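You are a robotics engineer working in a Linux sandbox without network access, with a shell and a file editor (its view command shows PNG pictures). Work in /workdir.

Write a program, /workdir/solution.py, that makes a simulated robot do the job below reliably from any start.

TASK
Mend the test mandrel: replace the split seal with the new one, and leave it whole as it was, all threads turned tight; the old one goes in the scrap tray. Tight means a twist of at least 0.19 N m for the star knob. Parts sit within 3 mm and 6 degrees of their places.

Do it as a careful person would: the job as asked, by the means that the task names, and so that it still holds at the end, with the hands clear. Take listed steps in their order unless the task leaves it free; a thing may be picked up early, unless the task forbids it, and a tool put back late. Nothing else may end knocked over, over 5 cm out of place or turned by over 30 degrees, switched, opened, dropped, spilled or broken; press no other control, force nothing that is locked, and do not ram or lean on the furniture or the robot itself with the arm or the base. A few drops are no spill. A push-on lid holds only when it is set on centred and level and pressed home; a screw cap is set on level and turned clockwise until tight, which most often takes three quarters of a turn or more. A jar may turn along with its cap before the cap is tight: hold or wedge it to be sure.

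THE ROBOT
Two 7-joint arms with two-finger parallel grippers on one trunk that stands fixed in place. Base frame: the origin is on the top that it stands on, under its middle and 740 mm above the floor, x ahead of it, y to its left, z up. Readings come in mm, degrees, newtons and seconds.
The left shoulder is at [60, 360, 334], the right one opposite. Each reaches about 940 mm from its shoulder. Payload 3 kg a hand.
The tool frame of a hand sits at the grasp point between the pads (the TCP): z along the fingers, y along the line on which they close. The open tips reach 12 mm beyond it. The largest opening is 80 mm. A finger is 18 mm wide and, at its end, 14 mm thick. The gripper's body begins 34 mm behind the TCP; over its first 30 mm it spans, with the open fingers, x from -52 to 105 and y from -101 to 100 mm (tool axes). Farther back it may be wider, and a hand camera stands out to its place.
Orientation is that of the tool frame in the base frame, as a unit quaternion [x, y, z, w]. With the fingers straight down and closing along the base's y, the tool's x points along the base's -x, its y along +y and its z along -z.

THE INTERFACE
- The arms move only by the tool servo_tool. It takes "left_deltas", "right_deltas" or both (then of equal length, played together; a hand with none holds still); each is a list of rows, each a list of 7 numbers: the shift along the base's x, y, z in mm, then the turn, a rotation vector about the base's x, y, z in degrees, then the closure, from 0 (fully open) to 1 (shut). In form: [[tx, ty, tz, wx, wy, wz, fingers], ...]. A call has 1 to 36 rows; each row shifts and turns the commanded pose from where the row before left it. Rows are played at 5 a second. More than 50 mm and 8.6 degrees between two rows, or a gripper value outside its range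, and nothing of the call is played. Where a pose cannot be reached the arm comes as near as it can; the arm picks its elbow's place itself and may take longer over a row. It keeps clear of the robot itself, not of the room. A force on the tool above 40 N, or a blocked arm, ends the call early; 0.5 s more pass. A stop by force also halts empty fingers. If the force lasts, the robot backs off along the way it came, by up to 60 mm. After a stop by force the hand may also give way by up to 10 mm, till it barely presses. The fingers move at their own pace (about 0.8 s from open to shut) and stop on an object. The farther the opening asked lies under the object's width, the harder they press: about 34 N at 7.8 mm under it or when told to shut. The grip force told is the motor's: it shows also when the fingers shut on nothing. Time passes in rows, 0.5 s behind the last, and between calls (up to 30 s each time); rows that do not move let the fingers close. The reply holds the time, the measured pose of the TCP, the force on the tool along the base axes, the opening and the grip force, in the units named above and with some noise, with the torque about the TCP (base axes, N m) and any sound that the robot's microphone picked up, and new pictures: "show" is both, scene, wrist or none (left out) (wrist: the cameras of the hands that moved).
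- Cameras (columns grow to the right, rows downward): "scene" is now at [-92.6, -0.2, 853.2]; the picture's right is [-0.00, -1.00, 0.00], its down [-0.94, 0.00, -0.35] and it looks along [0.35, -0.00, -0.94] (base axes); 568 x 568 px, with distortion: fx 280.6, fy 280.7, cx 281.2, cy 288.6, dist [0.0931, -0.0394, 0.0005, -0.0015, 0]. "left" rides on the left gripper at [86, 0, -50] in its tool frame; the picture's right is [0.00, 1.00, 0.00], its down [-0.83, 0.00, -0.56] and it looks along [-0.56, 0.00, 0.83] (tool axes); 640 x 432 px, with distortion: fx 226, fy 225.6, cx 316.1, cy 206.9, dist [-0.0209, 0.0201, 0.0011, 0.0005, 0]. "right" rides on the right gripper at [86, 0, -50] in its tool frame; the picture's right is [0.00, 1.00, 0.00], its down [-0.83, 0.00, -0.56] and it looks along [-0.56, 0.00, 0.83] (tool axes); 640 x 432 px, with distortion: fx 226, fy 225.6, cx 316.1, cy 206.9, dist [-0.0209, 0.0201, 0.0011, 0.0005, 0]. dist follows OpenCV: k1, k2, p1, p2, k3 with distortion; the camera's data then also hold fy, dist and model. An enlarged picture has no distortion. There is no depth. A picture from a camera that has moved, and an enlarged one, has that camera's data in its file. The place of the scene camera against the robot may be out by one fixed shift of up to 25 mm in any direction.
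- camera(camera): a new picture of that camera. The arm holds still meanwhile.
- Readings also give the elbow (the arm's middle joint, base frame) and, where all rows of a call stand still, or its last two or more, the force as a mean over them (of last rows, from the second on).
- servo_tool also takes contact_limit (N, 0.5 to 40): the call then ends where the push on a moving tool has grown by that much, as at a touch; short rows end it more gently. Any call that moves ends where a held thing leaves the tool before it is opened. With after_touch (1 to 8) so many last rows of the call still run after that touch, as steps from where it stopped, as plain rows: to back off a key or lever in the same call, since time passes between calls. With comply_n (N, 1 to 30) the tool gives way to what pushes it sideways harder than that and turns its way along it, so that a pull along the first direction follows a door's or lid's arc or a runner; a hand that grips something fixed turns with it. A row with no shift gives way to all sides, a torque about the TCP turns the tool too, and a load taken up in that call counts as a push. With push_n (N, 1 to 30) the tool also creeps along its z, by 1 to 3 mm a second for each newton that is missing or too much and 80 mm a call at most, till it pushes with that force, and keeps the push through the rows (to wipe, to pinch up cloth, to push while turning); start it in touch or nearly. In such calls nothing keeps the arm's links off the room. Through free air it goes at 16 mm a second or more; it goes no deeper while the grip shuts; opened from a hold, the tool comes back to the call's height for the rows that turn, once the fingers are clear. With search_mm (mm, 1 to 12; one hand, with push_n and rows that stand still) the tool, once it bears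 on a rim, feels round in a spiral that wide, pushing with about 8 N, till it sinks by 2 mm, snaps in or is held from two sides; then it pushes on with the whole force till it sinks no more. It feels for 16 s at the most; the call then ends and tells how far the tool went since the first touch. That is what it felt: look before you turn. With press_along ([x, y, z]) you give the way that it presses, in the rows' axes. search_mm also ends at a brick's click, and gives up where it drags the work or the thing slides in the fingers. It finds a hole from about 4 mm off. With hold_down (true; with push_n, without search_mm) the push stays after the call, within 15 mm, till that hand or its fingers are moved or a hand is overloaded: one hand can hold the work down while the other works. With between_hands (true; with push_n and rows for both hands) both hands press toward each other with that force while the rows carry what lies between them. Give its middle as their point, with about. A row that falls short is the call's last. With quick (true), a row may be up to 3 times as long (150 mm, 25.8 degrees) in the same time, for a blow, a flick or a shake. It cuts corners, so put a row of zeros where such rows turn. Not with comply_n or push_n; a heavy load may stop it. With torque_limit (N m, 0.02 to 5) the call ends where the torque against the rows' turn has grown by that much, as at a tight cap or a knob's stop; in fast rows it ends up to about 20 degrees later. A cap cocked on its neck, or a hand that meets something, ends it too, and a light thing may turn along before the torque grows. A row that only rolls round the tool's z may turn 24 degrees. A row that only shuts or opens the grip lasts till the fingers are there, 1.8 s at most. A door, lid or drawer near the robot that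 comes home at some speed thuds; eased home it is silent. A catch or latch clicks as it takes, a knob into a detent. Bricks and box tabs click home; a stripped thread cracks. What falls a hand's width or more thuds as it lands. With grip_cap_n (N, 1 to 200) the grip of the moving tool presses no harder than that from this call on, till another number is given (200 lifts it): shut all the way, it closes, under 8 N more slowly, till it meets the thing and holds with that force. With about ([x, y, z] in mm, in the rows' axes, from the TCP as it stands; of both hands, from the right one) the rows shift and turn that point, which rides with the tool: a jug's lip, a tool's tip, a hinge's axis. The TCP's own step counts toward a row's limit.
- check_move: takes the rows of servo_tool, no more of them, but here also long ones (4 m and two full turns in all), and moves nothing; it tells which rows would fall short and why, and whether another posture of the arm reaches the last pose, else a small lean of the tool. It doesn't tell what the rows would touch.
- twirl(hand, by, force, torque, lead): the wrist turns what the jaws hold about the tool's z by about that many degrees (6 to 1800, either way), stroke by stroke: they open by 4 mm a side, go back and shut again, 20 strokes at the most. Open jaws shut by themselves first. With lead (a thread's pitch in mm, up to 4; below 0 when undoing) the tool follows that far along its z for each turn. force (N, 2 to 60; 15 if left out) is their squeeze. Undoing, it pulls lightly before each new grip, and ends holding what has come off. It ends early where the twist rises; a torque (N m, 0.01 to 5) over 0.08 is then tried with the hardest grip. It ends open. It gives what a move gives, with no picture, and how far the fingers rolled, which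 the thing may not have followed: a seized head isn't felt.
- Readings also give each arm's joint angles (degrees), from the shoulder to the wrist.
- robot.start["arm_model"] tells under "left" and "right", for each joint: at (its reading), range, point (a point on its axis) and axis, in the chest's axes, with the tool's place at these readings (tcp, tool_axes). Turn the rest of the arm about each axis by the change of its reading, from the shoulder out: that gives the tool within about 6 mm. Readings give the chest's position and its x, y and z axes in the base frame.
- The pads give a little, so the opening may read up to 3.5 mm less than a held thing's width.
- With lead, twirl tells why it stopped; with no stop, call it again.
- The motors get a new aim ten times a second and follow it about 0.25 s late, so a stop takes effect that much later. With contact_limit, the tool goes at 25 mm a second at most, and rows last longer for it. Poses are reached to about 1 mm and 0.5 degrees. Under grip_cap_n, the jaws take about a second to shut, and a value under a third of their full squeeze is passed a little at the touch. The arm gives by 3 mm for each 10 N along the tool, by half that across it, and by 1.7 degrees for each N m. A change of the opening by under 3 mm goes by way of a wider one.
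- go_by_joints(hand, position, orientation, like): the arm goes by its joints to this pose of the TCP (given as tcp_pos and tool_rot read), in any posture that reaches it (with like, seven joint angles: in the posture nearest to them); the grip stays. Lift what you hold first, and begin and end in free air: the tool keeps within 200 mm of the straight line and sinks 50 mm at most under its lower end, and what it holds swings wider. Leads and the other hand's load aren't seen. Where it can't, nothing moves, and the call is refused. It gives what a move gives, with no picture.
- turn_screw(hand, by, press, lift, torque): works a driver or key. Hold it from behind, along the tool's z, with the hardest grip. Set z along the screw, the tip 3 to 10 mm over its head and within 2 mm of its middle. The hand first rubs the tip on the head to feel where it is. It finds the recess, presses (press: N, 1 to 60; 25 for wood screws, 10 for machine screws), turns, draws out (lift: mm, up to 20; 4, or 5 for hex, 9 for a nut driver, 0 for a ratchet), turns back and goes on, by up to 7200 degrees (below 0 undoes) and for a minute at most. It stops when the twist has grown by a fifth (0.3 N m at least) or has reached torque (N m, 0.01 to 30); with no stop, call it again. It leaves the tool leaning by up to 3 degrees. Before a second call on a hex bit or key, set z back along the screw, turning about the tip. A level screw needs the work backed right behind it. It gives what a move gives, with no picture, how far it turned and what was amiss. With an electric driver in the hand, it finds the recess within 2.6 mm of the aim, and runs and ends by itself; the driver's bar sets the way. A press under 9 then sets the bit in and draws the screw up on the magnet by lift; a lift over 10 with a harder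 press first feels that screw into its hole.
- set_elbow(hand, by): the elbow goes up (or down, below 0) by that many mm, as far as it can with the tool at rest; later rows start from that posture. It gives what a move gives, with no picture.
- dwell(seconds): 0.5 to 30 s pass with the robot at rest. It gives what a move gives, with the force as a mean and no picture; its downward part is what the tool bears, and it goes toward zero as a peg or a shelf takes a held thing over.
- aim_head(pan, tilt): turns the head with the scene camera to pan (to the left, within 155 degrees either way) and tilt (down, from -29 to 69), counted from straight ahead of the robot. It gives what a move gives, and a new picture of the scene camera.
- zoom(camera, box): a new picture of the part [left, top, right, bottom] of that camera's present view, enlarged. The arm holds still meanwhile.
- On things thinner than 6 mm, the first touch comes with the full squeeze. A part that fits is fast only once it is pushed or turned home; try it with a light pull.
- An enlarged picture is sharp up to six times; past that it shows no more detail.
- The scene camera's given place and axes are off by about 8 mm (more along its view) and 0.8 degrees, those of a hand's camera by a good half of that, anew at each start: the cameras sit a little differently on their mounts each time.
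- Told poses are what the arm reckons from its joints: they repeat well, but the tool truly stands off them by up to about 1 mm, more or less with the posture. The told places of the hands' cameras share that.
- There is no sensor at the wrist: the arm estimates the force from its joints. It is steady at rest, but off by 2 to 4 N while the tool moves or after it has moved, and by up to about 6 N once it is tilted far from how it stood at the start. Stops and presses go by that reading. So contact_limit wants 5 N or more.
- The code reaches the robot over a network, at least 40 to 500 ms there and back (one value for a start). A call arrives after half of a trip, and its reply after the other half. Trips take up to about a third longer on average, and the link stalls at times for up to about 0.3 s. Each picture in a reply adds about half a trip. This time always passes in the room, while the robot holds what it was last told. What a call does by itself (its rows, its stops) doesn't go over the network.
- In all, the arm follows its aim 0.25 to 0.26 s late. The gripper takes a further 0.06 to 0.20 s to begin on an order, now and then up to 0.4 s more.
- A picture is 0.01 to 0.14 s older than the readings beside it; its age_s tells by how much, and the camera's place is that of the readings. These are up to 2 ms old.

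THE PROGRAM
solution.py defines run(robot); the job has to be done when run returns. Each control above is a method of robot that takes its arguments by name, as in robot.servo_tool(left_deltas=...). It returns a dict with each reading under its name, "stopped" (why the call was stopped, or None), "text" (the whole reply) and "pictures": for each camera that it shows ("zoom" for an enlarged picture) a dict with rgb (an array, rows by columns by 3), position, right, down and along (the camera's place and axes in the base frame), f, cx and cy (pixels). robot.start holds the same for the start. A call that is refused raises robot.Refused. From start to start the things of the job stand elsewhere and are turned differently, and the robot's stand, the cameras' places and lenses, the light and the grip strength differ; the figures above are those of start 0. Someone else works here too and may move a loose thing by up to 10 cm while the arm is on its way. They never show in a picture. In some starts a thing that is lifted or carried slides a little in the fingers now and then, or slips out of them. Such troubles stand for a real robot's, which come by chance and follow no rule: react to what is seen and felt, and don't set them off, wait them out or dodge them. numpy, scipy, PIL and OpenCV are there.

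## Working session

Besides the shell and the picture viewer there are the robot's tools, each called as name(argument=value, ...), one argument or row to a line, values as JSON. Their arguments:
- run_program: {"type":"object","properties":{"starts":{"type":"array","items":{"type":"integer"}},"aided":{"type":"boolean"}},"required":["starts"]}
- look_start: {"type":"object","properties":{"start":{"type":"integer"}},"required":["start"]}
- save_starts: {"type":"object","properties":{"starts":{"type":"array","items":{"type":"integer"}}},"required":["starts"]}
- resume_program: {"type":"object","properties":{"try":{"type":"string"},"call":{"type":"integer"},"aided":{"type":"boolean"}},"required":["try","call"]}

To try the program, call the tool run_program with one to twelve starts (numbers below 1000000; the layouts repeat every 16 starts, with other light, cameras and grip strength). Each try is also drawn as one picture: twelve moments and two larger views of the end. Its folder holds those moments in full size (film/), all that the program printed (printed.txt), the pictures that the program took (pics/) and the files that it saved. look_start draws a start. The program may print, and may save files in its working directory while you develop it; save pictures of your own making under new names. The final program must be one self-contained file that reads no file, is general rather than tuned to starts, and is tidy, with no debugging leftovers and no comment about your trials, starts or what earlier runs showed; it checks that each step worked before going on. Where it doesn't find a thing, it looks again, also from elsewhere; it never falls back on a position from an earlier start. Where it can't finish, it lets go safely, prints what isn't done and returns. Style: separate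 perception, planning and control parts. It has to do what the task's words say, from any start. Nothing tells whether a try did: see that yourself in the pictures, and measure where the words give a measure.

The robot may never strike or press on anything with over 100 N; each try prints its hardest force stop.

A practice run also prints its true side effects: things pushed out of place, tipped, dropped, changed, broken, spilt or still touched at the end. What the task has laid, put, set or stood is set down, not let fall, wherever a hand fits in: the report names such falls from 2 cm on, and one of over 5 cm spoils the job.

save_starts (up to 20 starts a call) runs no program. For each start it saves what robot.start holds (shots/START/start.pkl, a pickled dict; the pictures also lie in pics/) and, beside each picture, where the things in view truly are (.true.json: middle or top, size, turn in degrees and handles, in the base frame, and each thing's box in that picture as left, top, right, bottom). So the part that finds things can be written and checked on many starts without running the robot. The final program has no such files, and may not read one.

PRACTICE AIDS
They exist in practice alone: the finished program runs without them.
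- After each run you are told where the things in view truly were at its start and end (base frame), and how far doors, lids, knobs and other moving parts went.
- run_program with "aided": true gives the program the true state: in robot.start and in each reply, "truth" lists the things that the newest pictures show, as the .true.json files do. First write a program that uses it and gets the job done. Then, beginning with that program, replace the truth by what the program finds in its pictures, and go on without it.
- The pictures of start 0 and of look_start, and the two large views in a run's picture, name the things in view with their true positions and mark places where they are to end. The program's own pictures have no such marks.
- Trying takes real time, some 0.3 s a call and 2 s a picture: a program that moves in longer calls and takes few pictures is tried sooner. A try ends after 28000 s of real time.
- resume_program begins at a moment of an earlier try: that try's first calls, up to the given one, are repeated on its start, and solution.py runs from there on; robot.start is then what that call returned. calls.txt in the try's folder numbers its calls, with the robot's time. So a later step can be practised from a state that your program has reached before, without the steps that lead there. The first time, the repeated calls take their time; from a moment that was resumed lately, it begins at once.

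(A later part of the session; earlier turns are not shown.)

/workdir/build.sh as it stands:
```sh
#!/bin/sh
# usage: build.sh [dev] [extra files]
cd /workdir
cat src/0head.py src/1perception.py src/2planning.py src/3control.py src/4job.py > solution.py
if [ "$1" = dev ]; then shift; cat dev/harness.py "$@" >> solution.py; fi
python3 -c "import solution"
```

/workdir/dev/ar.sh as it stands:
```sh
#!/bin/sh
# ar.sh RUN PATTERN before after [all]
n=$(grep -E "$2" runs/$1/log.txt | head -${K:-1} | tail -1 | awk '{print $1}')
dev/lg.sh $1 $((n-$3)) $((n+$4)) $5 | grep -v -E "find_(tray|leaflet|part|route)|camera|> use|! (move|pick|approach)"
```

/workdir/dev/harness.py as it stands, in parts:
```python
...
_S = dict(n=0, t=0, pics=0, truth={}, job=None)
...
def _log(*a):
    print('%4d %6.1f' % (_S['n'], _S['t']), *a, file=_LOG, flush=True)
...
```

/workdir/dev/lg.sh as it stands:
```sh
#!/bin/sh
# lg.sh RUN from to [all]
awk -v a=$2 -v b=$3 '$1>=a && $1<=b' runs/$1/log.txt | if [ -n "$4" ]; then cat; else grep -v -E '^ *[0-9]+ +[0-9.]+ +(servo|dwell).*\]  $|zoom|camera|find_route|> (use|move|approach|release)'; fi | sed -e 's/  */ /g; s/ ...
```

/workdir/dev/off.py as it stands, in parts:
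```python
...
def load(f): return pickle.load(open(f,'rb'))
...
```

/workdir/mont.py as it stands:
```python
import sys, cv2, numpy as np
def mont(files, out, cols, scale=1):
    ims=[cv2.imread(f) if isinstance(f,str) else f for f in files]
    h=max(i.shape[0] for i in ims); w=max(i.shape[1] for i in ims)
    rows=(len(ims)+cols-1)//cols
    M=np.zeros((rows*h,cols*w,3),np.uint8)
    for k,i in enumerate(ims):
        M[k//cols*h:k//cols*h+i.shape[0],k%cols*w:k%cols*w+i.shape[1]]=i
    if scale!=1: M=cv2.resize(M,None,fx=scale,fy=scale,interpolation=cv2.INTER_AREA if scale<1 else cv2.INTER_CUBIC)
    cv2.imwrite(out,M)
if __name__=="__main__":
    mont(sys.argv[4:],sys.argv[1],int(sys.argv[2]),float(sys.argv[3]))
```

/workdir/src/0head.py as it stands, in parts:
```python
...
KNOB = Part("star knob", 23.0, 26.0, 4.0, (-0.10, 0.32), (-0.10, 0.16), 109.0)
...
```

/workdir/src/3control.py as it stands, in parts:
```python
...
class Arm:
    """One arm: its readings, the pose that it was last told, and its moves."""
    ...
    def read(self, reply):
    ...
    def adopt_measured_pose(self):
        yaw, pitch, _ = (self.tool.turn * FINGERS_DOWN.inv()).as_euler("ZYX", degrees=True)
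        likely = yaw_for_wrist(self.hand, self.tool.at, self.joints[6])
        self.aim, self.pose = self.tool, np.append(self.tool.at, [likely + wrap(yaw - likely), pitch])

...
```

```bash
cd /workdir; W=170 dev/lg.sh 025_start24 0 26 all | grep -v -E "leaflet|find_part|True\)|camera|find_route"
```

```text
 0 0.0 > move (new seal, method)
 0 0.0 > pick (new seal, [195.1 -20. 73. ])
 0 0.0 > use (right)
 0 0.0 > slide_clear (new seal)
 0 0.0 > approach (new seal, function, 25.00)
 2 453.7 servo r 11 [209.7 177.6 144.6] [-29.6 19.9 0.1] F [1.7 -1.1 2.4] Tz 0.06 w 79.5 0.2 q [83 18 -12 126 39 39 70] 
 3 453.7 = find_tray (False) <[191.6 215.2 0. ] tilt 0.0 head 28> 
 4 457.2 servo r 3 [186.6 190.4 72.2] [-29.5 20. 0.3] F [0.7 -1.8 2.3] Tz 0.0 w 79.5 0.0 q [82 28 -6 124 46 31 65] 
 5 457.2 = fit_lying (new seal) (<[176.6 174. 12. ] tilt 0.0 head 5>, 0.99) TRUE [177.0, 173.0, 12.0] tilt 0
 5 457.2 = approach (new seal, function, 25.00) [186.7 190.7 29.8 -30. 20. ] TRUE [177.0, 173.0, 12.0] tilt 0
 6 459.3 servo r 1 [186.4 190.2 72.3] [-29.5 20. 0.3] F [0.6 -1.4 2.3] Tz -0.09 w 25.1 0.2 q [82 28 -6 124 46 31 65] 
 7 460.5 servo r 2 [188. 190.7 53.8] [-29.5 20. 0.3] F [0.4 -2.1 2.9] Tz 0.03 w 25.1 0.0 q [81 30 -5 122 48 30 63] 
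 8 461.6 servo r 1 [186.2 190.7 53.9] [-29.5 20. 0.5] F [0.9 -1.5 3. ] Tz -0.07 w 25.1 0.1 q [81 30 -5 123 48 30 63] 
 9 464.1 servo r 8 {'cl': 8} [185.9 190.7 30.3] [-29.5 20. 0.3] F [2.1 -0.2 3.9] Tz 0.09 w 25.1 0.0 q [80 34 -4 121 50 28 61] 
 10 465.4 servo r 1 [186. 190.9 30.8] [-29.6 20.1 0.3] F [2.1 0.6 4.7] Tz 0.01 w 16.2 32.8 q [80 34 -4 121 50 28 61] 
 11 468.7 servo r 12 {'cl': 12} [198.3 211.5 31.2] [-29.5 20. 0.3] F [1.3 -0.2 3.6] Tz 0.12 w 16.2 33.1 q [80 36 -5 117 48 30 63] 
 12 470.0 servo r 1 [198.4 211.5 30.9] [-29.5 20. 0.5] F [1.4 -0.3 4.3] Tz 0.1 w 25.4 0.1 q [80 36 -5 117 48 30 63] 
 13 471.7 servo r 4 [198.2 211.6 73. ] [-29.5 19.9 0.4] F [2.1 0. 1.4] Tz -0.06 w 25.4 0.0 q [82 30 -8 119 45 34 66] 
 14 473.3 servo r 1 [198.1 211.7 72.8] [-29.5 20. 0.3] F [2.3 -0.3 1.5] Tz -0.01 w 79.9 0.1 q [82 30 -8 119 45 34 66] 
 15 473.3 = fit_lying (new seal) (<[188.8 194.1 12. ] tilt 0.0 head -14>, 1.00) TRUE [189.0, 194.0, 12.0] tilt 0
 15 473.3 > approach (new seal, function, 61.00)
 17 478.3 servo r 8 [189.1 194.2 145.4] [-2.6 -0.1 0.2] F [2. 1.3 1. ] Tz -0.02 w 79.9 0.0 q [93 20 -16 123 9 38 74] 
 18 478.3 = find_tray (False) <[191.6 215.2 0. ] tilt 0.0 head 28> 
 19 481.4 servo r 3 [189. 195. 60.4] [-2.6 0. 0.2] F [-1.4 -0.6 2. ] Tz 0.05 w 79.9 0.2 q [91 31 -14 122 14 29 70] 
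 20 481.4 = fit_lying (new seal) (<[188.7 193.7 12. ] tilt 0.0 head -10>, 1.00) TRUE [189.0, 194.0, 12.0] tilt 0
 20 481.4 = approach (new seal, function, 61.00) [188.7 193.7 17.7 -3.1 0. ] TRUE [189.0, 194.0, 12.0] tilt 0
 21 483.7 servo r 1 [189. 194.7 60.2] [-2.6 0. 0.2] F [-0.7 -0.6 1.3] Tz 0.07 w 61.1 0.0 q [91 31 -14 122 14 29 70] 
 22 485.0 servo r 2 [188.7 194.1 41.9] [-2.7 0. 0.2] F [-0.6 -0.3 2.3] Tz 0.01 w 61.1 0.1 q [91 33 -12 122 15 27 69] 
 23 487.4 servo r 8 {'cl': 8} [188.8 194.5 17.7] [-2.6 0. 0.2] F [0.5 0.3 1.9] Tz 0.06 w 61.1 0.1 q [90 36 -11 120 16 24 68] 
 24 489.2 servo r 1 [188.8 194.5 17.9] [-2.6 0. 0.2] F [0.7 0.1 1.8] Tz -0.01 w 53.1 33.2 q [90 36 -11 120 16 24 68] 
 25 491.9 servo r 9 {'cl': 22} [188.5 193.7 60.3] [-2.6 0. 0.2] F [-0.1 1. 0. ] Tz -0.23 w 53.1 32.3 q [91 30 -13 122 14 28 70] 
 25 491.9 > lower_onto_post (73.00)
```

```bash
cd /workdir; cat > dev/drop.py <<'E'

_play = Arm.play
_D = dict(rng=None, left=4)
def _p(self, waypoints, step=36.0, turn=7.5, **limits):
    j = _S['job']
    if _D['rng'] is None: _D['rng'] = np.random.default_rng(int(np.asarray(self.robot.start['pictures']['right']['rgb']).sum()) % 100000 + SEED)
    rng = _D['rng']
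    if j.load and self is j.arm and len(waypoints) > 1 and not limits and _D['left'] and max(w[2] for w in waypoints) < 200 and rng.random() < (0.55 if j.load.part is KNOB else 0.35):
        rows = self.rows(waypoints, step, turn)[:36]
        k = int(rng.integers(0, len(rows))); rows = [list(r) for r in rows[:k + 3]]
        for r in rows[k:]: r[6] = 1 - min(80, self.width + 8) / 80
        _D['left'] -= 1; _log('INJECTED DROP', j.load.part.name)
        self.read(self.robot.servo_tool(**{f'{self.hand}_deltas': rows}))
        self.read(self.robot.servo_tool(**{f'{self.hand}_deltas': [[0.0] * 6 + [1.0]]}))
        self.adopt_measured_pose()
        return 'DROP ' + j.load.part.name
    return _play(self, waypoints, step, turn, **limits)
Arm.play = _p
SEED = 0
E
./build.sh dev dev/drop.py
```

```text
(no output)
```

run_program(
  starts=[0,3,4,5,6,7,10,12,13,15],
  aided=true,
)

```text
start 0: the program ran to its end; ended at 1120 s after 431 calls; force stops 0; side effects: none; picture: runs/026_start0/film.png
truly, at the start (base frame, mm): seal middle [67.0, 168.0, 8.0], turned 25.0 degrees; pressure ring middle [195.0, 80.0, 88.0], turned -90.0 degrees; star knob middle [195.0, 80.0, 109.0], turned -90.0 degrees; split seal middle [195.0, 80.0, 73.0], turned -90.0 degrees; scrap top [195.0, -170.0, 4.0], turned -90.0 degrees; mandrel leaflet middle [396.0, -28.0, 133.0], turned -92.0 degrees
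truly, at the end (base frame, mm): seal middle [195.0, 80.0, 73.0], turned -173.0 degrees; pressure ring middle [195.0, 80.0, 88.0], turned -96.0 degrees; star knob middle [195.0, 80.0, 108.0], turned 133.0 degrees; split seal middle [193.0, -171.0, 12.0], turned -117.0 degrees; scrap top [195.0, -171.0, 4.0], turned -90.0 degrees; mandrel leaflet middle [396.0, -28.0, 133.0], turned -92.0 degrees; scrap tray middle [195.0, -171.0, 11.0], turned -90.0 degrees
Trouble: the right arm was stopped: DROP new seal.
Trouble: the place of the new seal does not settle.
Trouble: the right arm was stopped: DROP pressure ring.
Trouble: the right arm was stopped: DROP star knob.
Trouble: the right arm was stopped: DROP star knob.
The mandrel is mended.
calls 431 t 1117.8 real 1096

start 3: the program ran to its end; ended at 1097 s after 465 calls; force stops 0; side effects: none; picture: runs/026_start3/film.png
truly, at the start (base frame, mm): distance sleeve middle [195.0, 80.0, 45.0], turned -90.0 degrees; backing ring middle [195.0, 80.0, 60.0], turned -90.0 degrees; seal middle [298.0, 136.0, 8.0], turned 179.0 degrees; pressure ring middle [195.0, 80.0, 88.0], turned -90.0 degrees; star knob middle [195.0, 80.0, 109.0], turned -90.0 degrees; split seal middle [195.0, 80.0, 73.0], turned -90.0 degrees; mandrel leaflet middle [475.0, 93.0, 133.0], turned -81.0 degrees
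truly, at the end (base frame, mm): distance sleeve middle [195.0, 80.0, 45.0], turned -90.0 degrees; backing ring middle [195.0, 80.0, 60.0], turned -90.0 degrees; seal middle [195.0, 80.0, 73.0], turned -77.0 degrees; pressure ring middle [195.0, 80.0, 88.0], turned -90.0 degrees; star knob middle [195.0, 80.0, 109.0], turned 34.0 degrees; split seal middle [195.0, -169.0, 12.0], turned -107.0 degrees; scrap top [195.0, -170.0, 4.0], turned -90.0 degrees; mandrel leaflet middle [475.0, 93.0, 133.0], turned -81.0 degrees; scrap tray middle [195.0, -170.0, 11.0], turned -90.0 degrees
Trouble: the right arm was stopped: DROP star knob.
Trouble: the star knob is not where it was.
Trouble: the right arm was stopped: DROP star knob.
Trouble: the left arm was stopped: DROP star knob.
Trouble: the left arm was stopped: DROP star knob.
The mandrel is mended.
calls 465 t 1096.5 real 1066

start 4: the program ran to its end; ended at 1163 s after 529 calls; force stops 0; side effects: none; picture: runs/026_start4/film.png
truly, at the start (base frame, mm): distance sleeve middle [195.0, 180.0, 45.0], turned -90.0 degrees; backing ring middle [195.0, 180.0, 60.0], turned -90.0 degrees; seal middle [51.0, 179.0, 8.0], turned 92.0 degrees; pressure ring middle [195.0, 180.0, 88.0], turned -90.0 degrees; star knob middle [195.0, 180.0, 109.0], turned -90.0 degrees; split seal middle [195.0, 180.0, 73.0], turned -90.0 degrees; scrap top [195.0, -70.0, 4.0], turned -90.0 degrees; mandrel leaflet middle [471.0, 143.0, 133.0], turned -102.0 degrees; seal tray middle [205.0, 420.0, 11.0], turned -90.0 degrees
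truly, at the end (base frame, mm): distance sleeve middle [195.0, 180.0, 45.0], turned -91.0 degrees; backing ring middle [195.0, 180.0, 60.0], turned -91.0 degrees; seal middle [195.0, 180.0, 73.0], turned 26.0 degrees; pressure ring middle [195.0, 180.0, 88.0], turned -91.0 degrees; star knob middle [195.0, 180.0, 109.0], turned 64.0 degrees; split seal middle [193.0, -64.0, 12.0], turned -97.0 degrees; scrap top [197.0, -68.0, 4.0], turned -90.0 degrees; scrap tray middle [197.0, -68.0, 11.0], turned -90.0 degrees; mandrel leaflet middle [471.0, 143.0, 133.0], turned -102.0 degrees
Trouble: the right arm was stopped: DROP split seal.
Trouble: the right arm was stopped: DROP new seal.
Trouble: the right arm was stopped: DROP new seal.
Trouble: the right arm was stopped: DROP new seal.
Trouble: the new seal did not go down on the post.
Trouble: the new seal did not go down on the post.
Trouble: the new seal did not go down on the post.
Trouble: the new seal is not on its seat.
The mandrel is mended.
calls 529 t 1161.6 real 1118

start 5: the program ran to its end; ended at 537 s after 192 calls; force stops 0; side effects: none; picture: runs/026_start5/film.png
truly, at the start (base frame, mm): distance sleeve middle [195.0, 80.0, 45.0], turned -90.0 degrees; backing ring middle [195.0, 80.0, 60.0], turned -90.0 degrees; seal middle [317.0, 205.0, 8.0], turned 48.0 degrees; pressure ring middle [195.0, 80.0, 88.0], turned -90.0 degrees; star knob middle [195.0, 80.0, 109.0], turned -90.0 degrees; split seal middle [195.0, 80.0, 73.0], turned -90.0 degrees; mandrel leaflet middle [481.0, 138.0, 133.0], turned -90.0 degrees
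truly, at the end (base frame, mm): distance sleeve middle [195.0, 80.0, 45.0], turned -90.0 degrees; backing ring middle [195.0, 80.0, 60.0], turned -90.0 degrees; seal middle [317.0, 205.0, 8.0], turned 48.0 degrees; pressure ring middle [195.0, 80.0, 88.0], turned -90.0 degrees; star knob middle [240.0, 51.0, 29.0], turned -166.0 degrees; split seal middle [195.0, 80.0, 73.0], turned -90.0 degrees; scrap top [195.0, -170.0, 4.0], turned -90.0 degrees; mandrel leaflet middle [481.0, 138.0, 133.0], turned -90.0 degrees
Trouble: the right arm was stopped: DROP star knob.
Trouble: no hand gets at the star knob.
Trouble: no hand gets at the star knob.
Trouble: no hand gets at the star knob.
Trouble: no hand gets at the star knob.
Trouble: no hand gets at the star knob.
Trouble: no hand gets at the star knob.
Trouble: no hand gets at the star knob.
Not done: take off the star knob; take off the pressure ring; lay the split seal in the scrap tray; fit the new seal; refit the pressure ring; screw the star knob on tight; see that the split seal still lies in the scrap tray.
calls 192 t 537.1 real 550

start 6: the program ran to its end; ended at 1062 s after 378 calls; force stops 0; side effects: none; picture: runs/026_start6/film.png
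truly, at the start (base frame, mm): distance sleeve middle [195.0, 180.0, 45.0], turned -90.0 degrees; backing ring middle [195.0, 180.0, 60.0], turned -90.0 degrees; pressure ring middle [195.0, 180.0, 88.0], turned -90.0 degrees; star knob middle [195.0, 180.0, 109.0], turned -90.0 degrees; split seal middle [195.0, 180.0, 73.0], turned -90.0 degrees; scrap top [195.0, -70.0, 4.0], turned -90.0 degrees; mandrel leaflet middle [412.0, 282.0, 133.0], turned -83.0 degrees
truly, at the end (base frame, mm): distance sleeve middle [195.0, 180.0, 45.0], turned -91.0 degrees; backing ring middle [195.0, 180.0, 60.0], turned -91.0 degrees; seal middle [195.0, 180.0, 73.0], turned 33.0 degrees; pressure ring middle [195.0, 180.0, 88.0], turned -86.0 degrees; star knob middle [195.0, 180.0, 109.0], turned 41.0 degrees; split seal middle [195.0, -71.0, 12.0], turned -58.0 degrees; scrap top [195.0, -71.0, 4.0], turned -90.0 degrees; scrap tray middle [195.0, -71.0, 11.0], turned -90.0 degrees
Trouble: the right arm was stopped: DROP split seal.
Trouble: the split seal is not where it was.
Trouble: the split seal is not where it was.
The mandrel is mended.
calls 378 t 1062.1 real 1099

start 7: the program ran to its end; ended at 1056 s after 485 calls; force stops 0; side effects: tm split seal was dropped, not set down; picture: runs/026_start7/film.png
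truly, at the start (base frame, mm): seal middle [84.0, 198.0, 8.0], turned -152.0 degrees; pressure ring middle [195.0, 80.0, 88.0], turned -90.0 degrees; star knob middle [195.0, 80.0, 109.0], turned -90.0 degrees; split seal middle [195.0, 80.0, 73.0], turned -90.0 degrees; scrap top [195.0, -170.0, 4.0], turned -90.0 degrees; mandrel leaflet middle [431.0, 104.0, 133.0], turned -79.0 degrees; seal tray middle [205.0, 320.0, 11.0], turned -90.0 degrees
truly, at the end (base frame, mm): distance sleeve middle [195.0, 80.0, 45.0], turned -90.0 degrees; backing ring middle [195.0, 80.0, 60.0], turned -90.0 degrees; seal middle [195.0, 80.0, 73.0], turned -10.0 degrees; pressure ring middle [195.0, 80.0, 88.0], turned 72.0 degrees; star knob middle [195.0, 80.0, 109.0], turned -163.0 degrees; split seal middle [194.0, -172.0, 12.0], turned -104.0 degrees; scrap top [195.0, -170.0, 4.0], turned -90.0 degrees; mandrel leaflet middle [431.0, 104.0, 133.0], turned -79.0 degrees; scrap tray middle [195.0, -170.0, 11.0], turned -90.0 degrees
Trouble: the right arm was stopped: stopped in row 5 (right hand): the held thing left the tool; the commanded pose is now the measured one.
Trouble: the right arm was stopped: DROP pressure ring.
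Trouble: the right arm was stopped: DROP pressure ring.
Trouble: the pressure ring is not where it was.
Trouble: the left arm was stopped: DROP split seal.
Trouble: the right arm was stopped: DROP new seal.
The mandrel is mended.
calls 485 t 1054.4 real 1072

start 10: the program ran to its end; ended at 1307 s after 543 calls; force stops 3, the hardest at 44 N; side effects: none; picture: runs/026_start10/film.png
truly, at the start (base frame, mm): seal middle [240.0, 307.0, 12.0], turned -93.0 degrees; pressure ring middle [195.0, 30.0, 88.0], turned -90.0 degrees; star knob middle [195.0, 30.0, 109.0], turned -90.0 degrees; split seal middle [195.0, 30.0, 73.0], turned -90.0 degrees; scrap top [195.0, -220.0, 4.0], turned -90.0 degrees; mandrel leaflet middle [393.0, -37.0, 133.0], turned -90.0 degrees; seal tray middle [266.0, 290.0, 11.0], turned -117.0 degrees
truly, at the end (base frame, mm): seal middle [195.0, 30.0, 73.0], turned -112.0 degrees; pressure ring middle [195.0, 30.0, 88.0], turned -53.0 degrees; star knob middle [195.0, 30.0, 109.0], turned 41.0 degrees; split seal middle [191.0, -223.0, 12.0], turned -72.0 degrees; scrap top [195.0, -220.0, 4.0], turned -90.0 degrees; mandrel leaflet middle [393.0, -37.0, 133.0], turned -90.0 degrees; scrap tray middle [195.0, -220.0, 11.0], turned -90.0 degrees
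Trouble: the star knob did not come along.
Trouble: the right arm was stopped: DROP star knob.
Trouble: the right arm was stopped: DROP pressure ring.
Trouble: the left arm was stopped: DROP split seal.
Trouble: the fingers met something on their way down.
Trouble: the right arm was stopped: DROP star knob.
The mandrel is mended.
calls 543 t 1304.8 real 1213

start 12: the program ran to its end; ended at 639 s after 515 calls; force stops 0; side effects: none; picture: runs/026_start12/film.png
truly, at the start (base frame, mm): distance sleeve middle [195.0, -20.0, 45.0], turned -90.0 degrees; backing ring middle [195.0, -20.0, 60.0], turned -90.0 degrees; seal middle [33.0, 200.0, 8.0], turned -113.0 degrees; pressure ring middle [195.0, -20.0, 88.0], turned -90.0 degrees; star knob middle [195.0, -20.0, 109.0], turned -90.0 degrees; split seal middle [195.0, -20.0, 73.0], turned -90.0 degrees; scrap top [195.0, -270.0, 4.0], turned -90.0 degrees; mandrel leaflet middle [470.0, -69.0, 133.0], turned -82.0 degrees; scrap tray middle [195.0, -270.0, 11.0], turned -90.0 degrees
truly, at the end (base frame, mm): distance sleeve middle [195.0, -20.0, 45.0], turned -90.0 degrees; backing ring middle [195.0, -20.0, 60.0], turned -90.0 degrees; seal middle [33.0, 200.0, 8.0], turned -113.0 degrees; pressure ring middle [195.0, -20.0, 88.0], turned -90.0 degrees; star knob middle [100.0, 222.0, 13.0], turned 107.0 degrees; split seal middle [195.0, -20.0, 73.0], turned -90.0 degrees; scrap top [195.0, -270.0, 4.0], turned -90.0 degrees; mandrel leaflet middle [470.0, -69.0, 133.0], turned -82.0 degrees
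Trouble: the right arm was stopped: DROP star knob.
Trouble: no hand gets at the star knob.
Trouble: no hand gets at the star knob.
Trouble: no hand gets at the star knob.
Trouble: no hand gets at the star knob.
Trouble: no hand gets at the star knob.
Trouble: no hand gets at the star knob.
Trouble: no hand gets at the star knob.
Not done: take off the star knob; take off the pressure ring; lay the split seal in the scrap tray; fit the new seal; refit the pressure ring; screw the star knob on tight; see that the split seal still lies in the scrap tray.
calls 515 t 638.5 real 847

start 13: the program ran to its end; ended at 849 s after 306 calls; force stops 0; side effects: none; picture: runs/026_start13/film.png
truly, at the start (base frame, mm): seal middle [213.0, 327.0, 12.0], turned -115.0 degrees; pressure ring middle [195.0, 80.0, 88.0], turned -90.0 degrees; star knob middle [195.0, 80.0, 109.0], turned -90.0 degrees; split seal middle [195.0, 80.0, 73.0], turned -90.0 degrees; scrap top [195.0, -170.0, 4.0], turned -90.0 degrees; mandrel leaflet middle [483.0, 173.0, 133.0], turned -89.0 degrees; seal tray middle [252.0, 336.0, 11.0], turned -105.0 degrees
truly, at the end (base frame, mm): seal middle [195.0, 80.0, 73.0], turned -155.0 degrees; pressure ring middle [195.0, 80.0, 88.0], turned -90.0 degrees; star knob middle [195.0, 80.0, 109.0], turned 4.0 degrees; split seal middle [193.0, -172.0, 12.0], turned -107.0 degrees; scrap top [195.0, -170.0, 4.0], turned -90.0 degrees; mandrel leaflet middle [483.0, 173.0, 133.0], turned -89.0 degrees
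Trouble: the right arm was stopped: DROP star knob.
The mandrel is mended.
calls 306 t 847.8 real 777

start 15: the program ran to its end; ended at 758 s after 246 calls; force stops 0; side effects: none; picture: runs/026_start15/film.png
truly, at the start (base frame, mm): distance sleeve middle [195.0, 80.0, 45.0], turned -90.0 degrees; backing ring middle [195.0, 80.0, 60.0], turned -90.0 degrees; seal middle [98.0, 189.0, 8.0], turned 22.0 degrees; pressure ring middle [195.0, 80.0, 88.0], turned -90.0 degrees; star knob middle [195.0, 80.0, 109.0], turned -90.0 degrees; split seal middle [195.0, 80.0, 73.0], turned -90.0 degrees; scrap top [195.0, -170.0, 4.0], turned -90.0 degrees; mandrel leaflet middle [462.0, 86.0, 133.0], turned -93.0 degrees; scrap tray middle [195.0, -170.0, 11.0], turned -90.0 degrees
truly, at the end (base frame, mm): distance sleeve middle [195.0, 80.0, 45.0], turned -90.0 degrees; backing ring middle [195.0, 80.0, 60.0], turned -90.0 degrees; seal middle [195.0, 80.0, 73.0], turned 54.0 degrees; pressure ring middle [195.0, 80.0, 88.0], turned 59.0 degrees; star knob middle [195.0, 80.0, 109.0], turned 93.0 degrees; split seal middle [194.0, -171.0, 12.0], turned -66.0 degrees; scrap top [195.0, -171.0, 4.0], turned -90.0 degrees; mandrel leaflet middle [462.0, 86.0, 133.0], turned -93.0 degrees; scrap tray middle [195.0, -171.0, 11.0], turned -90.0 degrees
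Trouble: the left arm was stopped: DROP split seal.
The mandrel is mended.
calls 246 t 756.2 real 724
```

```bash
cd /workdir; W=200 dev/ar.sh 026_start4 "did not go down" 26 14 | cut -c1-210; echo 10; grep -n -E "stopped|passed" runs/026_start10/log.txt | grep -v -E "as much as|DROP" | sed 's/  */ /g' | cut -c1-260; W=200 dev/ar.sh 026_start10 "met something" 10 0
```

```text
 310 622.3 go_by r 0 {'like': [55.0, 0.0, 0.0, 90.0, 0.0, 90.0, 0.0]} [378. 94.3 525.3] [54.9 0. 0. ] F [0. -0.5 -0.6] Tz -0.05 w 80.2 0.0 q [49 0 6 90 0 90 0] 
 311 625.4 > survey (())
 318 635.2 = fit_on_post (new seal) (<[192.7 181.8 92.1] tilt 14.0 head 15>, 1.00) TRUE [194.0, 180.0, 92.0] tilt 14
 318 635.2 > pick (new seal, [195.8 180.7 73. ])
 322 640.7 = fit_on_post (new seal) (<[193.1 181.7 92. ] tilt 13.9 head 9>, 1.00) TRUE [194.0, 180.0, 92.0] tilt 14
 322 640.7 = approach (new seal, function, 61.00) [193.1 181.7 97.7 124.8 10. ] TRUE [194.0, 180.0, 92.0] tilt 14
 328 650.8 > lower_onto_post (73.00)
 331 652.5 = sight_axis () [194.7 181.1 0. ] 
 332 652.5 = fit_held (new seal) (<[-18.7 1.7 31. ] tilt 161.6 head -64>, 0.46) world <[183.5 195.7 107.3] tilt 17.2 head 9> TRUE [197.0, 180.0, 133.0] tilt 8
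 335 658.8 servo r 20 {'cl': 14} [195. 181. 102.8] [126.1 -1.2 -0.1] F [0.1 0. 2.4] Tz 0.03 w 54.0 28.1 q [59 24 16 126 -11 31 -43] stopped in row 12 (right hand): TOUCH
 336 662.1 servo r 4 {'push_n': 10, 'search_mm': 4, 'press_along': [0, 0, -1]} [194.4 180.5 92.6] [126.1 -1. 0.4] F [0.9 1.4 2.5] Tz 0.14 w 54.0 28.3 q [59 25 16 126 -12 30 -42] stopped in row 4 (righ
 336 662.1 ! lower_onto_post the new seal did not go down on the post
 336 662.1 > back_off ()
 338 665.2 > withdraw ()
 341 672.0 go_by r 0 {'like': [55.0, 0.0, 0.0, 90.0, 0.0, 90.0, 0.0]} [378.4 94.5 525.2] [55.1 -0.3 -0.3] F [0.1 0.7 0.6] Tz -0.11 w 54.0 28.6 q [47 0 8 90 0 90 0] 
 342 675.0 > survey (())
 346 677.7 > lower_onto_post (73.00)
 349 685.0 = sight_axis () [194.9 181.1 0. ] 
 350 685.0 = fit_held (new seal) (<[-18.2 1.5 30.8] tilt 161.4 head -84>, 0.47) world <[183. 195.2 107.8] tilt 17.7 head 30> TRUE [195.0, 180.0, 133.0] tilt 7
10
56: 43 254.8 twirl r 0 {'by': -360, 'force': 25, 'lead': -1.5} [194.9 27.4 122.2] [-98.1 0.1 -0.7] F [-1.3 -0.5 0.3] Tz 0.11 w 45.5 24.1 q [ -4 6 72 154 -13 24 -182] the force on the tool passed its limit at 44 N (the readings are from after the stop); the com
58: 45 257.0 servo r 7 {'contact_limit': 22} [194.8 27.2 121.8] [-97.9 0.2 -0. ] F [ 0.1 -9.5 15.5] Tz 0.05 w 45.2 41.9 q [ -4 6 72 154 -14 24 -181] stopped in row 2 (right hand): the force on the tool passed its limit at 40 N (the readings are from after the 
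729: 495 1051.3 twirl r 0 {'by': -360, 'force': 25, 'lead': -1.5} [194.2 29.1 127.4] [-141.2 -0.1 0.3] F [ 1.3 -0.7 -1.5] Tz -0.22 w 44.8 41.4 q [ 98 1 -26 154 1 25 -148] the force on the tool passed its limit at 40 N (the readings are from after the stop); th
 302 703.0 check left hand would fall short: row 6, 7, 8 (row 6: the arm would meet the robot's body; short by 27.0 mm and 0.0 degrees; no clear posture reaches the last pose from here; it does with t
 307 724.0 = fit_lying (split seal) (<[110.5 -5.6 16. ] tilt 18.1 head -90>, 1.00) TRUE [110.0, -6.0, 16.0] tilt 161
 307 724.0 = approach (split seal, function, 61.00) [110.5 -5.6 16. 21.6 0. ] TRUE [110.0, -6.0, 16.0] tilt 161
 312 732.2 servo l 8 {'cl': 8} [111.1 -6.4 28.8] [21.6 -0.2 0.2] F [-0.6 0.1 -0.7] Tz -0.01 w 61.0 0.6 q [84 17 -1 159 3 5 101] stopped in row 6 (left hand): TOUCH
 312 732.2 > back_off ()
```

```bash
cd /workdir; W=200 dev/lg.sh 026_start4 318 336 all | grep -E "servo|find_route" | cut -c1-150;  W=200 dev/lg.sh 026_start4 350 440 | grep -E "fit_|!|push" | cut -c1-200; echo 10;  W=170 dev/lg.sh 026_start10 30 46 all | cut -c1-200 | sed "s/{'by.*5}//"; W=250 dev/lg.sh 026_start10 486 498 all | sed "s/{'by.*5}//" | cut -c1-220; python3 dev/off.py 3 0.8 026_start4 322 332 026_start5 $(ls runs/026_start5/p*.pkl | tail -2 | head -1 | sed 's/.*p\([0-9]*\).pkl/\1/')
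```

```text
 319 635.2 = find_route (([192.7 181.8 97.8 124.8 10. ], [192.7 181.8 97.8 106.8 10. ], [192.7 181.8 97.8 142.8 10. ], [192.7 181.8 97.8 160.8 10. ], 
 320 639.8 servo r 3 [192.2 183.7 144.2] [124.9 10.1 -0.1] F [-1.1 0.2 0.8] Tz -0.08 w 80.2 0.0 q [62 21 16 119 -18 48 -34] 
 321 640.7 servo r 1 [192.2 182.1 137.4] [124.9 10.1 0. ] F [-1. 0.4 1.1] Tz -0.03 w 80.2 0.0 q [63 22 16 120 -18 48 -34] 
 323 642.4 servo r 1 [192.2 182.3 137.7] [124.9 10.1 -0.1] F [-0.9 0.4 1. ] Tz -0.01 w 61.2 0.1 q [63 22 16 120 -18 48 -34] 
 324 643.4 servo r 2 [192.4 182.5 120.9] [124.9 10.1 -0.1] F [-0.9 0.7 0.9] Tz -0.02 w 61.2 0.1 q [63 24 15 120 -19 46 -33] 
 325 644.3 servo r 1 [193.3 181.9 120.8] [124.9 10.1 -0.1] F [-1.2 1. 0.6] Tz -0.03 w 61.2 0.0 q [63 24 15 120 -19 46 -33] 
 326 646.6 servo r 8 {'cl': 8} [193.2 182.3 96.4] [124.9 10.1 -0.1] F [0. 0.2 1.1] Tz -0.04 w 61.2 0.0 q [63 27 15 119 -21 43 -32] 
 327 648.3 servo r 1 [192.8 181.8 96.5] [124.9 10.1 0. ] F [0.1 -0.1 1. ] Tz -0.02 w 54.0 29.2 q [63 27 15 120 -21 43 -32] 
 328 650.8 servo r 9 {'cl': 22} [193.3 181.9 137.7] [124.9 10.1 0. ] F [-0.1 0. -0.9] Tz -0.07 w 54.0 28.7 q [62 22 16 120 -18 48 -34] 
 329 650.8 = find_route (([196.2 180.2 77.5 125.9 -1.2])) ([196.2 180.2 77.5 125.9 -1.2], ([192.5 182.6 145. 124.8 10. ], [196.3 180.1 145. 125.9 -1.2
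 330 652.5 servo r 4 [196.2 181. 137.9] [126.1 -1.2 -0.1] F [0.1 0.6 -0.4] Tz 0.04 w 54.0 28.7 q [58 19 18 126 -8 35 -45] 
 333 654.8 servo r 3 {'cl': 8} [194.9 180.4 124.8] [126.1 -1.2 -0.1] F [-0.2 0.6 0. ] Tz -0.02 w 54.0 28.5 q [58 21 17 126 -9 33 -44] 
 334 655.7 servo r 1 [194.9 180.4 124.6] [126.1 -1.2 -0.1] F [-0.3 0.7 -0.2] Tz -0.03 w 54.0 28.4 q [58 21 17 126 -9 33 -44] 
 335 658.8 servo r 20 {'cl': 14} [195. 181. 102.8] [126.1 -1.2 -0.1] F [0.1 0. 2.4] Tz 0.03 w 54.0 28.1 q [59 24 16 126 -11 31 -43] stopped in row 12 
 336 662.1 servo r 4 {'push_n': 10, 'search_mm': 4, 'press_along': [0, 0, -1]} [194.4 180.5 92.6] [126.1 -1. 0.4] F [0.9 1.4 2.5] Tz 0.14 w 54.0 28.3 
 350 685.0 = fit_held (new seal) (<[-18.2 1.5 30.8] tilt 161.4 head -84>, 0.47) world <[183. 195.2 107.8] tilt 17.7 head 30> TRUE [195.0, 180.0, 133.0] tilt 7
 355 701.3 servo r 4 {'push_n': 10, 'search_mm': 4, 'press_along': [0, 0, -1]} [194.5 180.5 90.7] [125.8 -1.4 1.2] F [-1.6 0.7 2.4] Tz -0.17 w 54.0 28.6 q [51 26 24 125 -16 31 -39] stopped in row 4 (r
 355 701.3 ! lower_onto_post the new seal did not go down on the post
 355 701.3 ! move the new seal did not go down on the post
 369 724.0 = fit_held (new seal) (<[2.7 -0.5 3.9] tilt 177.9 head -51>, 0.61) world <[197.5 179.4 133.9] tilt 1.4 head -3> TRUE [195.0, 180.0, 132.0] tilt 6
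 374 739.1 servo r 4 {'push_n': 10, 'search_mm': 4, 'press_along': [0, 0, -1]} [193.7 181.1 96.8] [124.7 -1.5 0.1] F [0.9 -1.2 2.1] Tz 0.04 w 53.6 27.9 q [51 26 24 126 -17 31 -37] stopped in row 4 (ri
 374 739.1 ! lower_onto_post the new seal did not go down on the post
 374 739.1 ! move the new seal did not go down on the post
 388 761.7 = fit_held (new seal) (<[-12. 2. 19.6] tilt 158.3 head -30>, 0.56) world <[185. 191.7 118.9] tilt 19.7 head -25> TRUE [194.0, 182.0, 133.0] tilt 14
 401 792.1 = fit_on_post (new seal) (<[194.1 180.4 74.2] tilt 0.0 head -0>, 0.00) TRUE [244.0, 132.0, 24.0] tilt 180
 404 796.3 = fit_on_post (new seal) (<[199.1 181.9 72.6] tilt 0.0 head -8>, 0.00) TRUE [244.0, 132.0, 24.0] tilt 180
 406 800.5 ! move the new seal is not on its seat
 419 825.2 = fit_on_post (new seal) (<[197.3 182.7 72.9] tilt 0.0 head 31>, 0.00) TRUE [244.0, 132.0, 24.0] tilt 180
 422 829.1 = fit_on_post (new seal) (<[195. 181. 72.9] tilt 0.0 head 4>, 0.00) TRUE [244.0, 132.0, 24.0] tilt 180
 428 838.0 = fit_lying (new seal) (<[243.6 133.6 23.1] tilt 0.0 head -0>, 1.00) TRUE [244.0, 132.0, 24.0] tilt 180
 433 850.6 = fit_lying (new seal) (<[243.3 133.5 23.5] tilt 0.2 head 0>, 1.00) TRUE [244.0, 132.0, 24.0] tilt 180
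10
 30 52.8 servo r 1 [194.6 30.5 136.4] [120.7 0.1 0.2] F [-0.2 -0.5 0.3] Tz 0.09 w 53.1 0.1 q [46 0 25 154 0 27 -50] 
 31 55.2 servo r 8 {'cl': 8} [194.2 30. 113.1] [120.7 0.1 0.2] F [-0.1 -0.6 0.6] Tz 0.17 w 53.1 0.1 q [46 4 24 154 -4 23 -46] 
 32 57.1 servo r 1 [194.9 30.3 113.2] [120.7 0.2 0.1] F [4.5 -1.3 3.5] Tz 0.15 w 45.4 42.9 q [46 4 24 154 -4 23 -46] 
 32 57.1 > unscrew ([194. 30.3 112.7 120.9 0. ])
 33 102.6 twirl r 0  [194.7 30.7 114.9] [120.3 0.1 0.1] F [1.5 -1.1 1.1] Tz -0.05 w 68.6 0.0 q [39 4 30 154 -5 23 -46] ['fingers ro
 34 103.7 servo r 1 [193.6 30.6 113.9] [120.3 0.1 0.1] F [1.6 -1.5 1.1] Tz -0.13 w 68.6 0.1 q [40 4 30 154 -6 23 -45] 
 35 129.9 twirl r 0  [195.1 30.1 115.6] [-59.7 -0.1 0.2] F [-0.1 -0.7 -0.3] Tz 0.01 w 69.6 0.0 q [-5 12 71 153 -28 26 -209] ['finge
 36 130.9 servo r 1 [193.9 30.3 115.5] [-59.7 -0.3 0.2] F [0.2 -0.3 -0.1] Tz -0.05 w 69.6 0.1 q [-6 13 72 153 -30 26 -208] 
 37 166.0 twirl r 0  [195. 30.2 116.9] [-59.9 0.1 -0.2] F [-0.5 1. 0.7] Tz -0.03 w 68.6 0.0 q [-8 13 73 153 -29 26 -209] ['fingers 
 38 167.1 servo r 1 [194. 30.1 117.4] [-59.9 0.1 -0.2] F [0.6 1. 0.2] Tz 0.04 w 68.6 0.0 q [-8 14 74 153 -30 27 -208] 
 39 201.7 twirl r 0  [195.3 29.9 118.7] [-59.7 0.3 -0. ] F [-0.3 -0.6 0.5] Tz 0.01 w 69.6 0.0 q [-9 13 74 153 -29 26 -209] ['finger
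 40 202.7 servo r 1 [194. 29.7 118.6] [-59.6 0.2 0. ] F [0.1 -0.7 0.5] Tz 0.06 w 69.6 0.0 q [-10 14 75 153 -31 27 -207] 
 41 237.2 twirl r 0  [196.6 29. 121.1] [-58.7 0.2 -0.8] F [-0.4 -0.5 0.3] Tz 0.09 w 69.6 0.1 q [-12 15 77 152 -31 28 -209] ['finger
 42 238.2 servo r 1 [194.2 30.2 120. ] [-58.7 0.3 -0.2] F [0.8 -1.2 0.4] Tz 0.05 w 69.6 0.0 q [-12 15 77 152 -33 28 -207] 
 43 254.8 twirl r 0  [194.9 27.4 122.2] [-98.1 0.1 -0.7] F [-1.3 -0.5 0.3] Tz 0.11 w 45.5 24.1 q [-4 6 72 154 -13 24 -182] the forc
 44 255.8 servo r 1 [194.9 27.3 121.9] [-97.9 0.1 -0.3] F [-1. -0.8 -0.5] Tz 0.11 w 45.4 42.1 q [-4 6 72 154 -14 24 -182] 
 45 257.0 servo r 7 {'cl': 22} [194.8 27.2 121.8] [-97.9 0.2 -0. ] F [0.1 -9.5 15.5] Tz 0.05 w 45.2 41.9 q [-4 6 72 154 -14 24 -181] stopped in row 2 (right hand): the fo
 45 257.0 > release ()
 46 259.1 servo r 1 [194.9 27.2 121.7] [-98.1 0.2 -0.3] F [0.1 -0.2 -1. ] Tz 0.04 w 53.2 0.0 q [-4 6 72 154 -14 24 -181] 
 486 969.1 servo r 1 [194.9 30.5 121.7] [120.9 -0. -0.3] F [-1.5 -1.2 4.2] Tz 0.08 w 44.1 43.0 q [124 4 -52 154 6 24 -54] 
 486 969.1 > unscrew ([193.8 30.4 121.6 120.9 0. ])
 487 991.0 twirl r 0  [194.9 30.8 122.3] [104.7 0. 0. ] F [-0.3 -1.4 0.1] Tz 0.07 w 67.3 0.0 q [115 3 -43 154 5 24 -37] it turns too hard, or the strokes slip, at about 1.33 N m ['fingers rolled: -41.0']
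 488 992.1 servo r 1 [193.8 30.9 123.5] [104.7 -0.1 0.1] F [0.5 -2.2 -0.2] Tz 0.01 w 67.3 0.1 q [115 3 -43 154 4 24 -37] 
 489 1006.7 twirl r 0  [194.9 30.5 123.2] [125.6 -0.3 0. ] F [0.3 -0.6 1. ] Tz 0.14 w 69.2 0.0 q [110 2 -38 154 4 24 -58] it turns too hard, or the strokes slip, at about 1.43 N m ['fingers rolled: -22.0']
 490 1007.7 servo r 1 [193.9 30.4 124.2] [125.6 -0.3 0. ] F [0.3 -0.9 0.8] Tz 0.13 w 69.2 0.1 q [110 2 -38 154 4 24 -57] 
 491 1022.0 twirl r 0  [194.5 30.3 124.6] [154.3 -0.1 0.1] F [-0.1 -1.2 -0.3] Tz 0.04 w 69.0 0.0 q [105 2 -34 154 3 24 -86] it turns too hard, or the strokes slip, at about 1.30 N m ['fingers rolled: -29.0']
 492 1023.1 servo r 1 [194.8 30.5 126.1] [154.3 -0.1 0.1] F [0.3 -1.4 -0.5] Tz 0.04 w 69.0 0.0 q [105 2 -34 154 3 25 -85] 
 493 1037.4 twirl r 0  [195.2 30.2 125.8] [-176.9 0. 0. ] F [-0.7 -0.9 -1.7] Tz 0.03 w 68.6 0.1 q [101 2 -30 154 2 24 -114] it turns too hard, or the strokes slip, at about 1.26 N m ['fingers rolled: -30.0']
 494 1038.4 servo r 1 [194. 30.1 128.1] [-176.9 0. 0. ] F [-0.4 -1.7 -1.6] Tz -0.03 w 68.6 0.0 q [101 1 -30 154 1 25 -113] 
 495 1051.3 twirl r 0  [194.2 29.1 127.4] [-141.2 -0.1 0.3] F [1.3 -0.7 -1.5] Tz -0.22 w 44.8 41.4 q [98 1 -26 154 1 25 -148] the force on the tool passed its limit at 40 N (the readings are from after the stop)
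 496 1052.4 servo r 1 [194.2 29.1 127.4] [-141.2 -0.1 0.3] F [0.8 -0.4 -1.4] Tz -0.18 w 44.8 41.7 q [98 1 -26 154 1 25 -148] 
 497 1054.6 servo r 7 {'cl': 22} [194.5 29.6 159.8] [-141.2 -0.1 -0.4] F [1.4 -0.3 -0.5] Tz -0.01 w 44.8 41.5 q [96 -5 -26 154 -3 30 -146] 
 497 1054.6 > screw_on ()
 497 1054.6 > lower_onto_post (118.50)
 498 1054.6 = find_route (([195.3 29.8 122.6 120.9 -0.3])) ([195.3 29.8 122.6 120.9 -0.3], ([194.2 29.1 159.4 218.8 -0.1], [195.3 29.8 154.6 120.9 -0.3], [195.3 29.8 154.6 120.9 -0.3])) 
```

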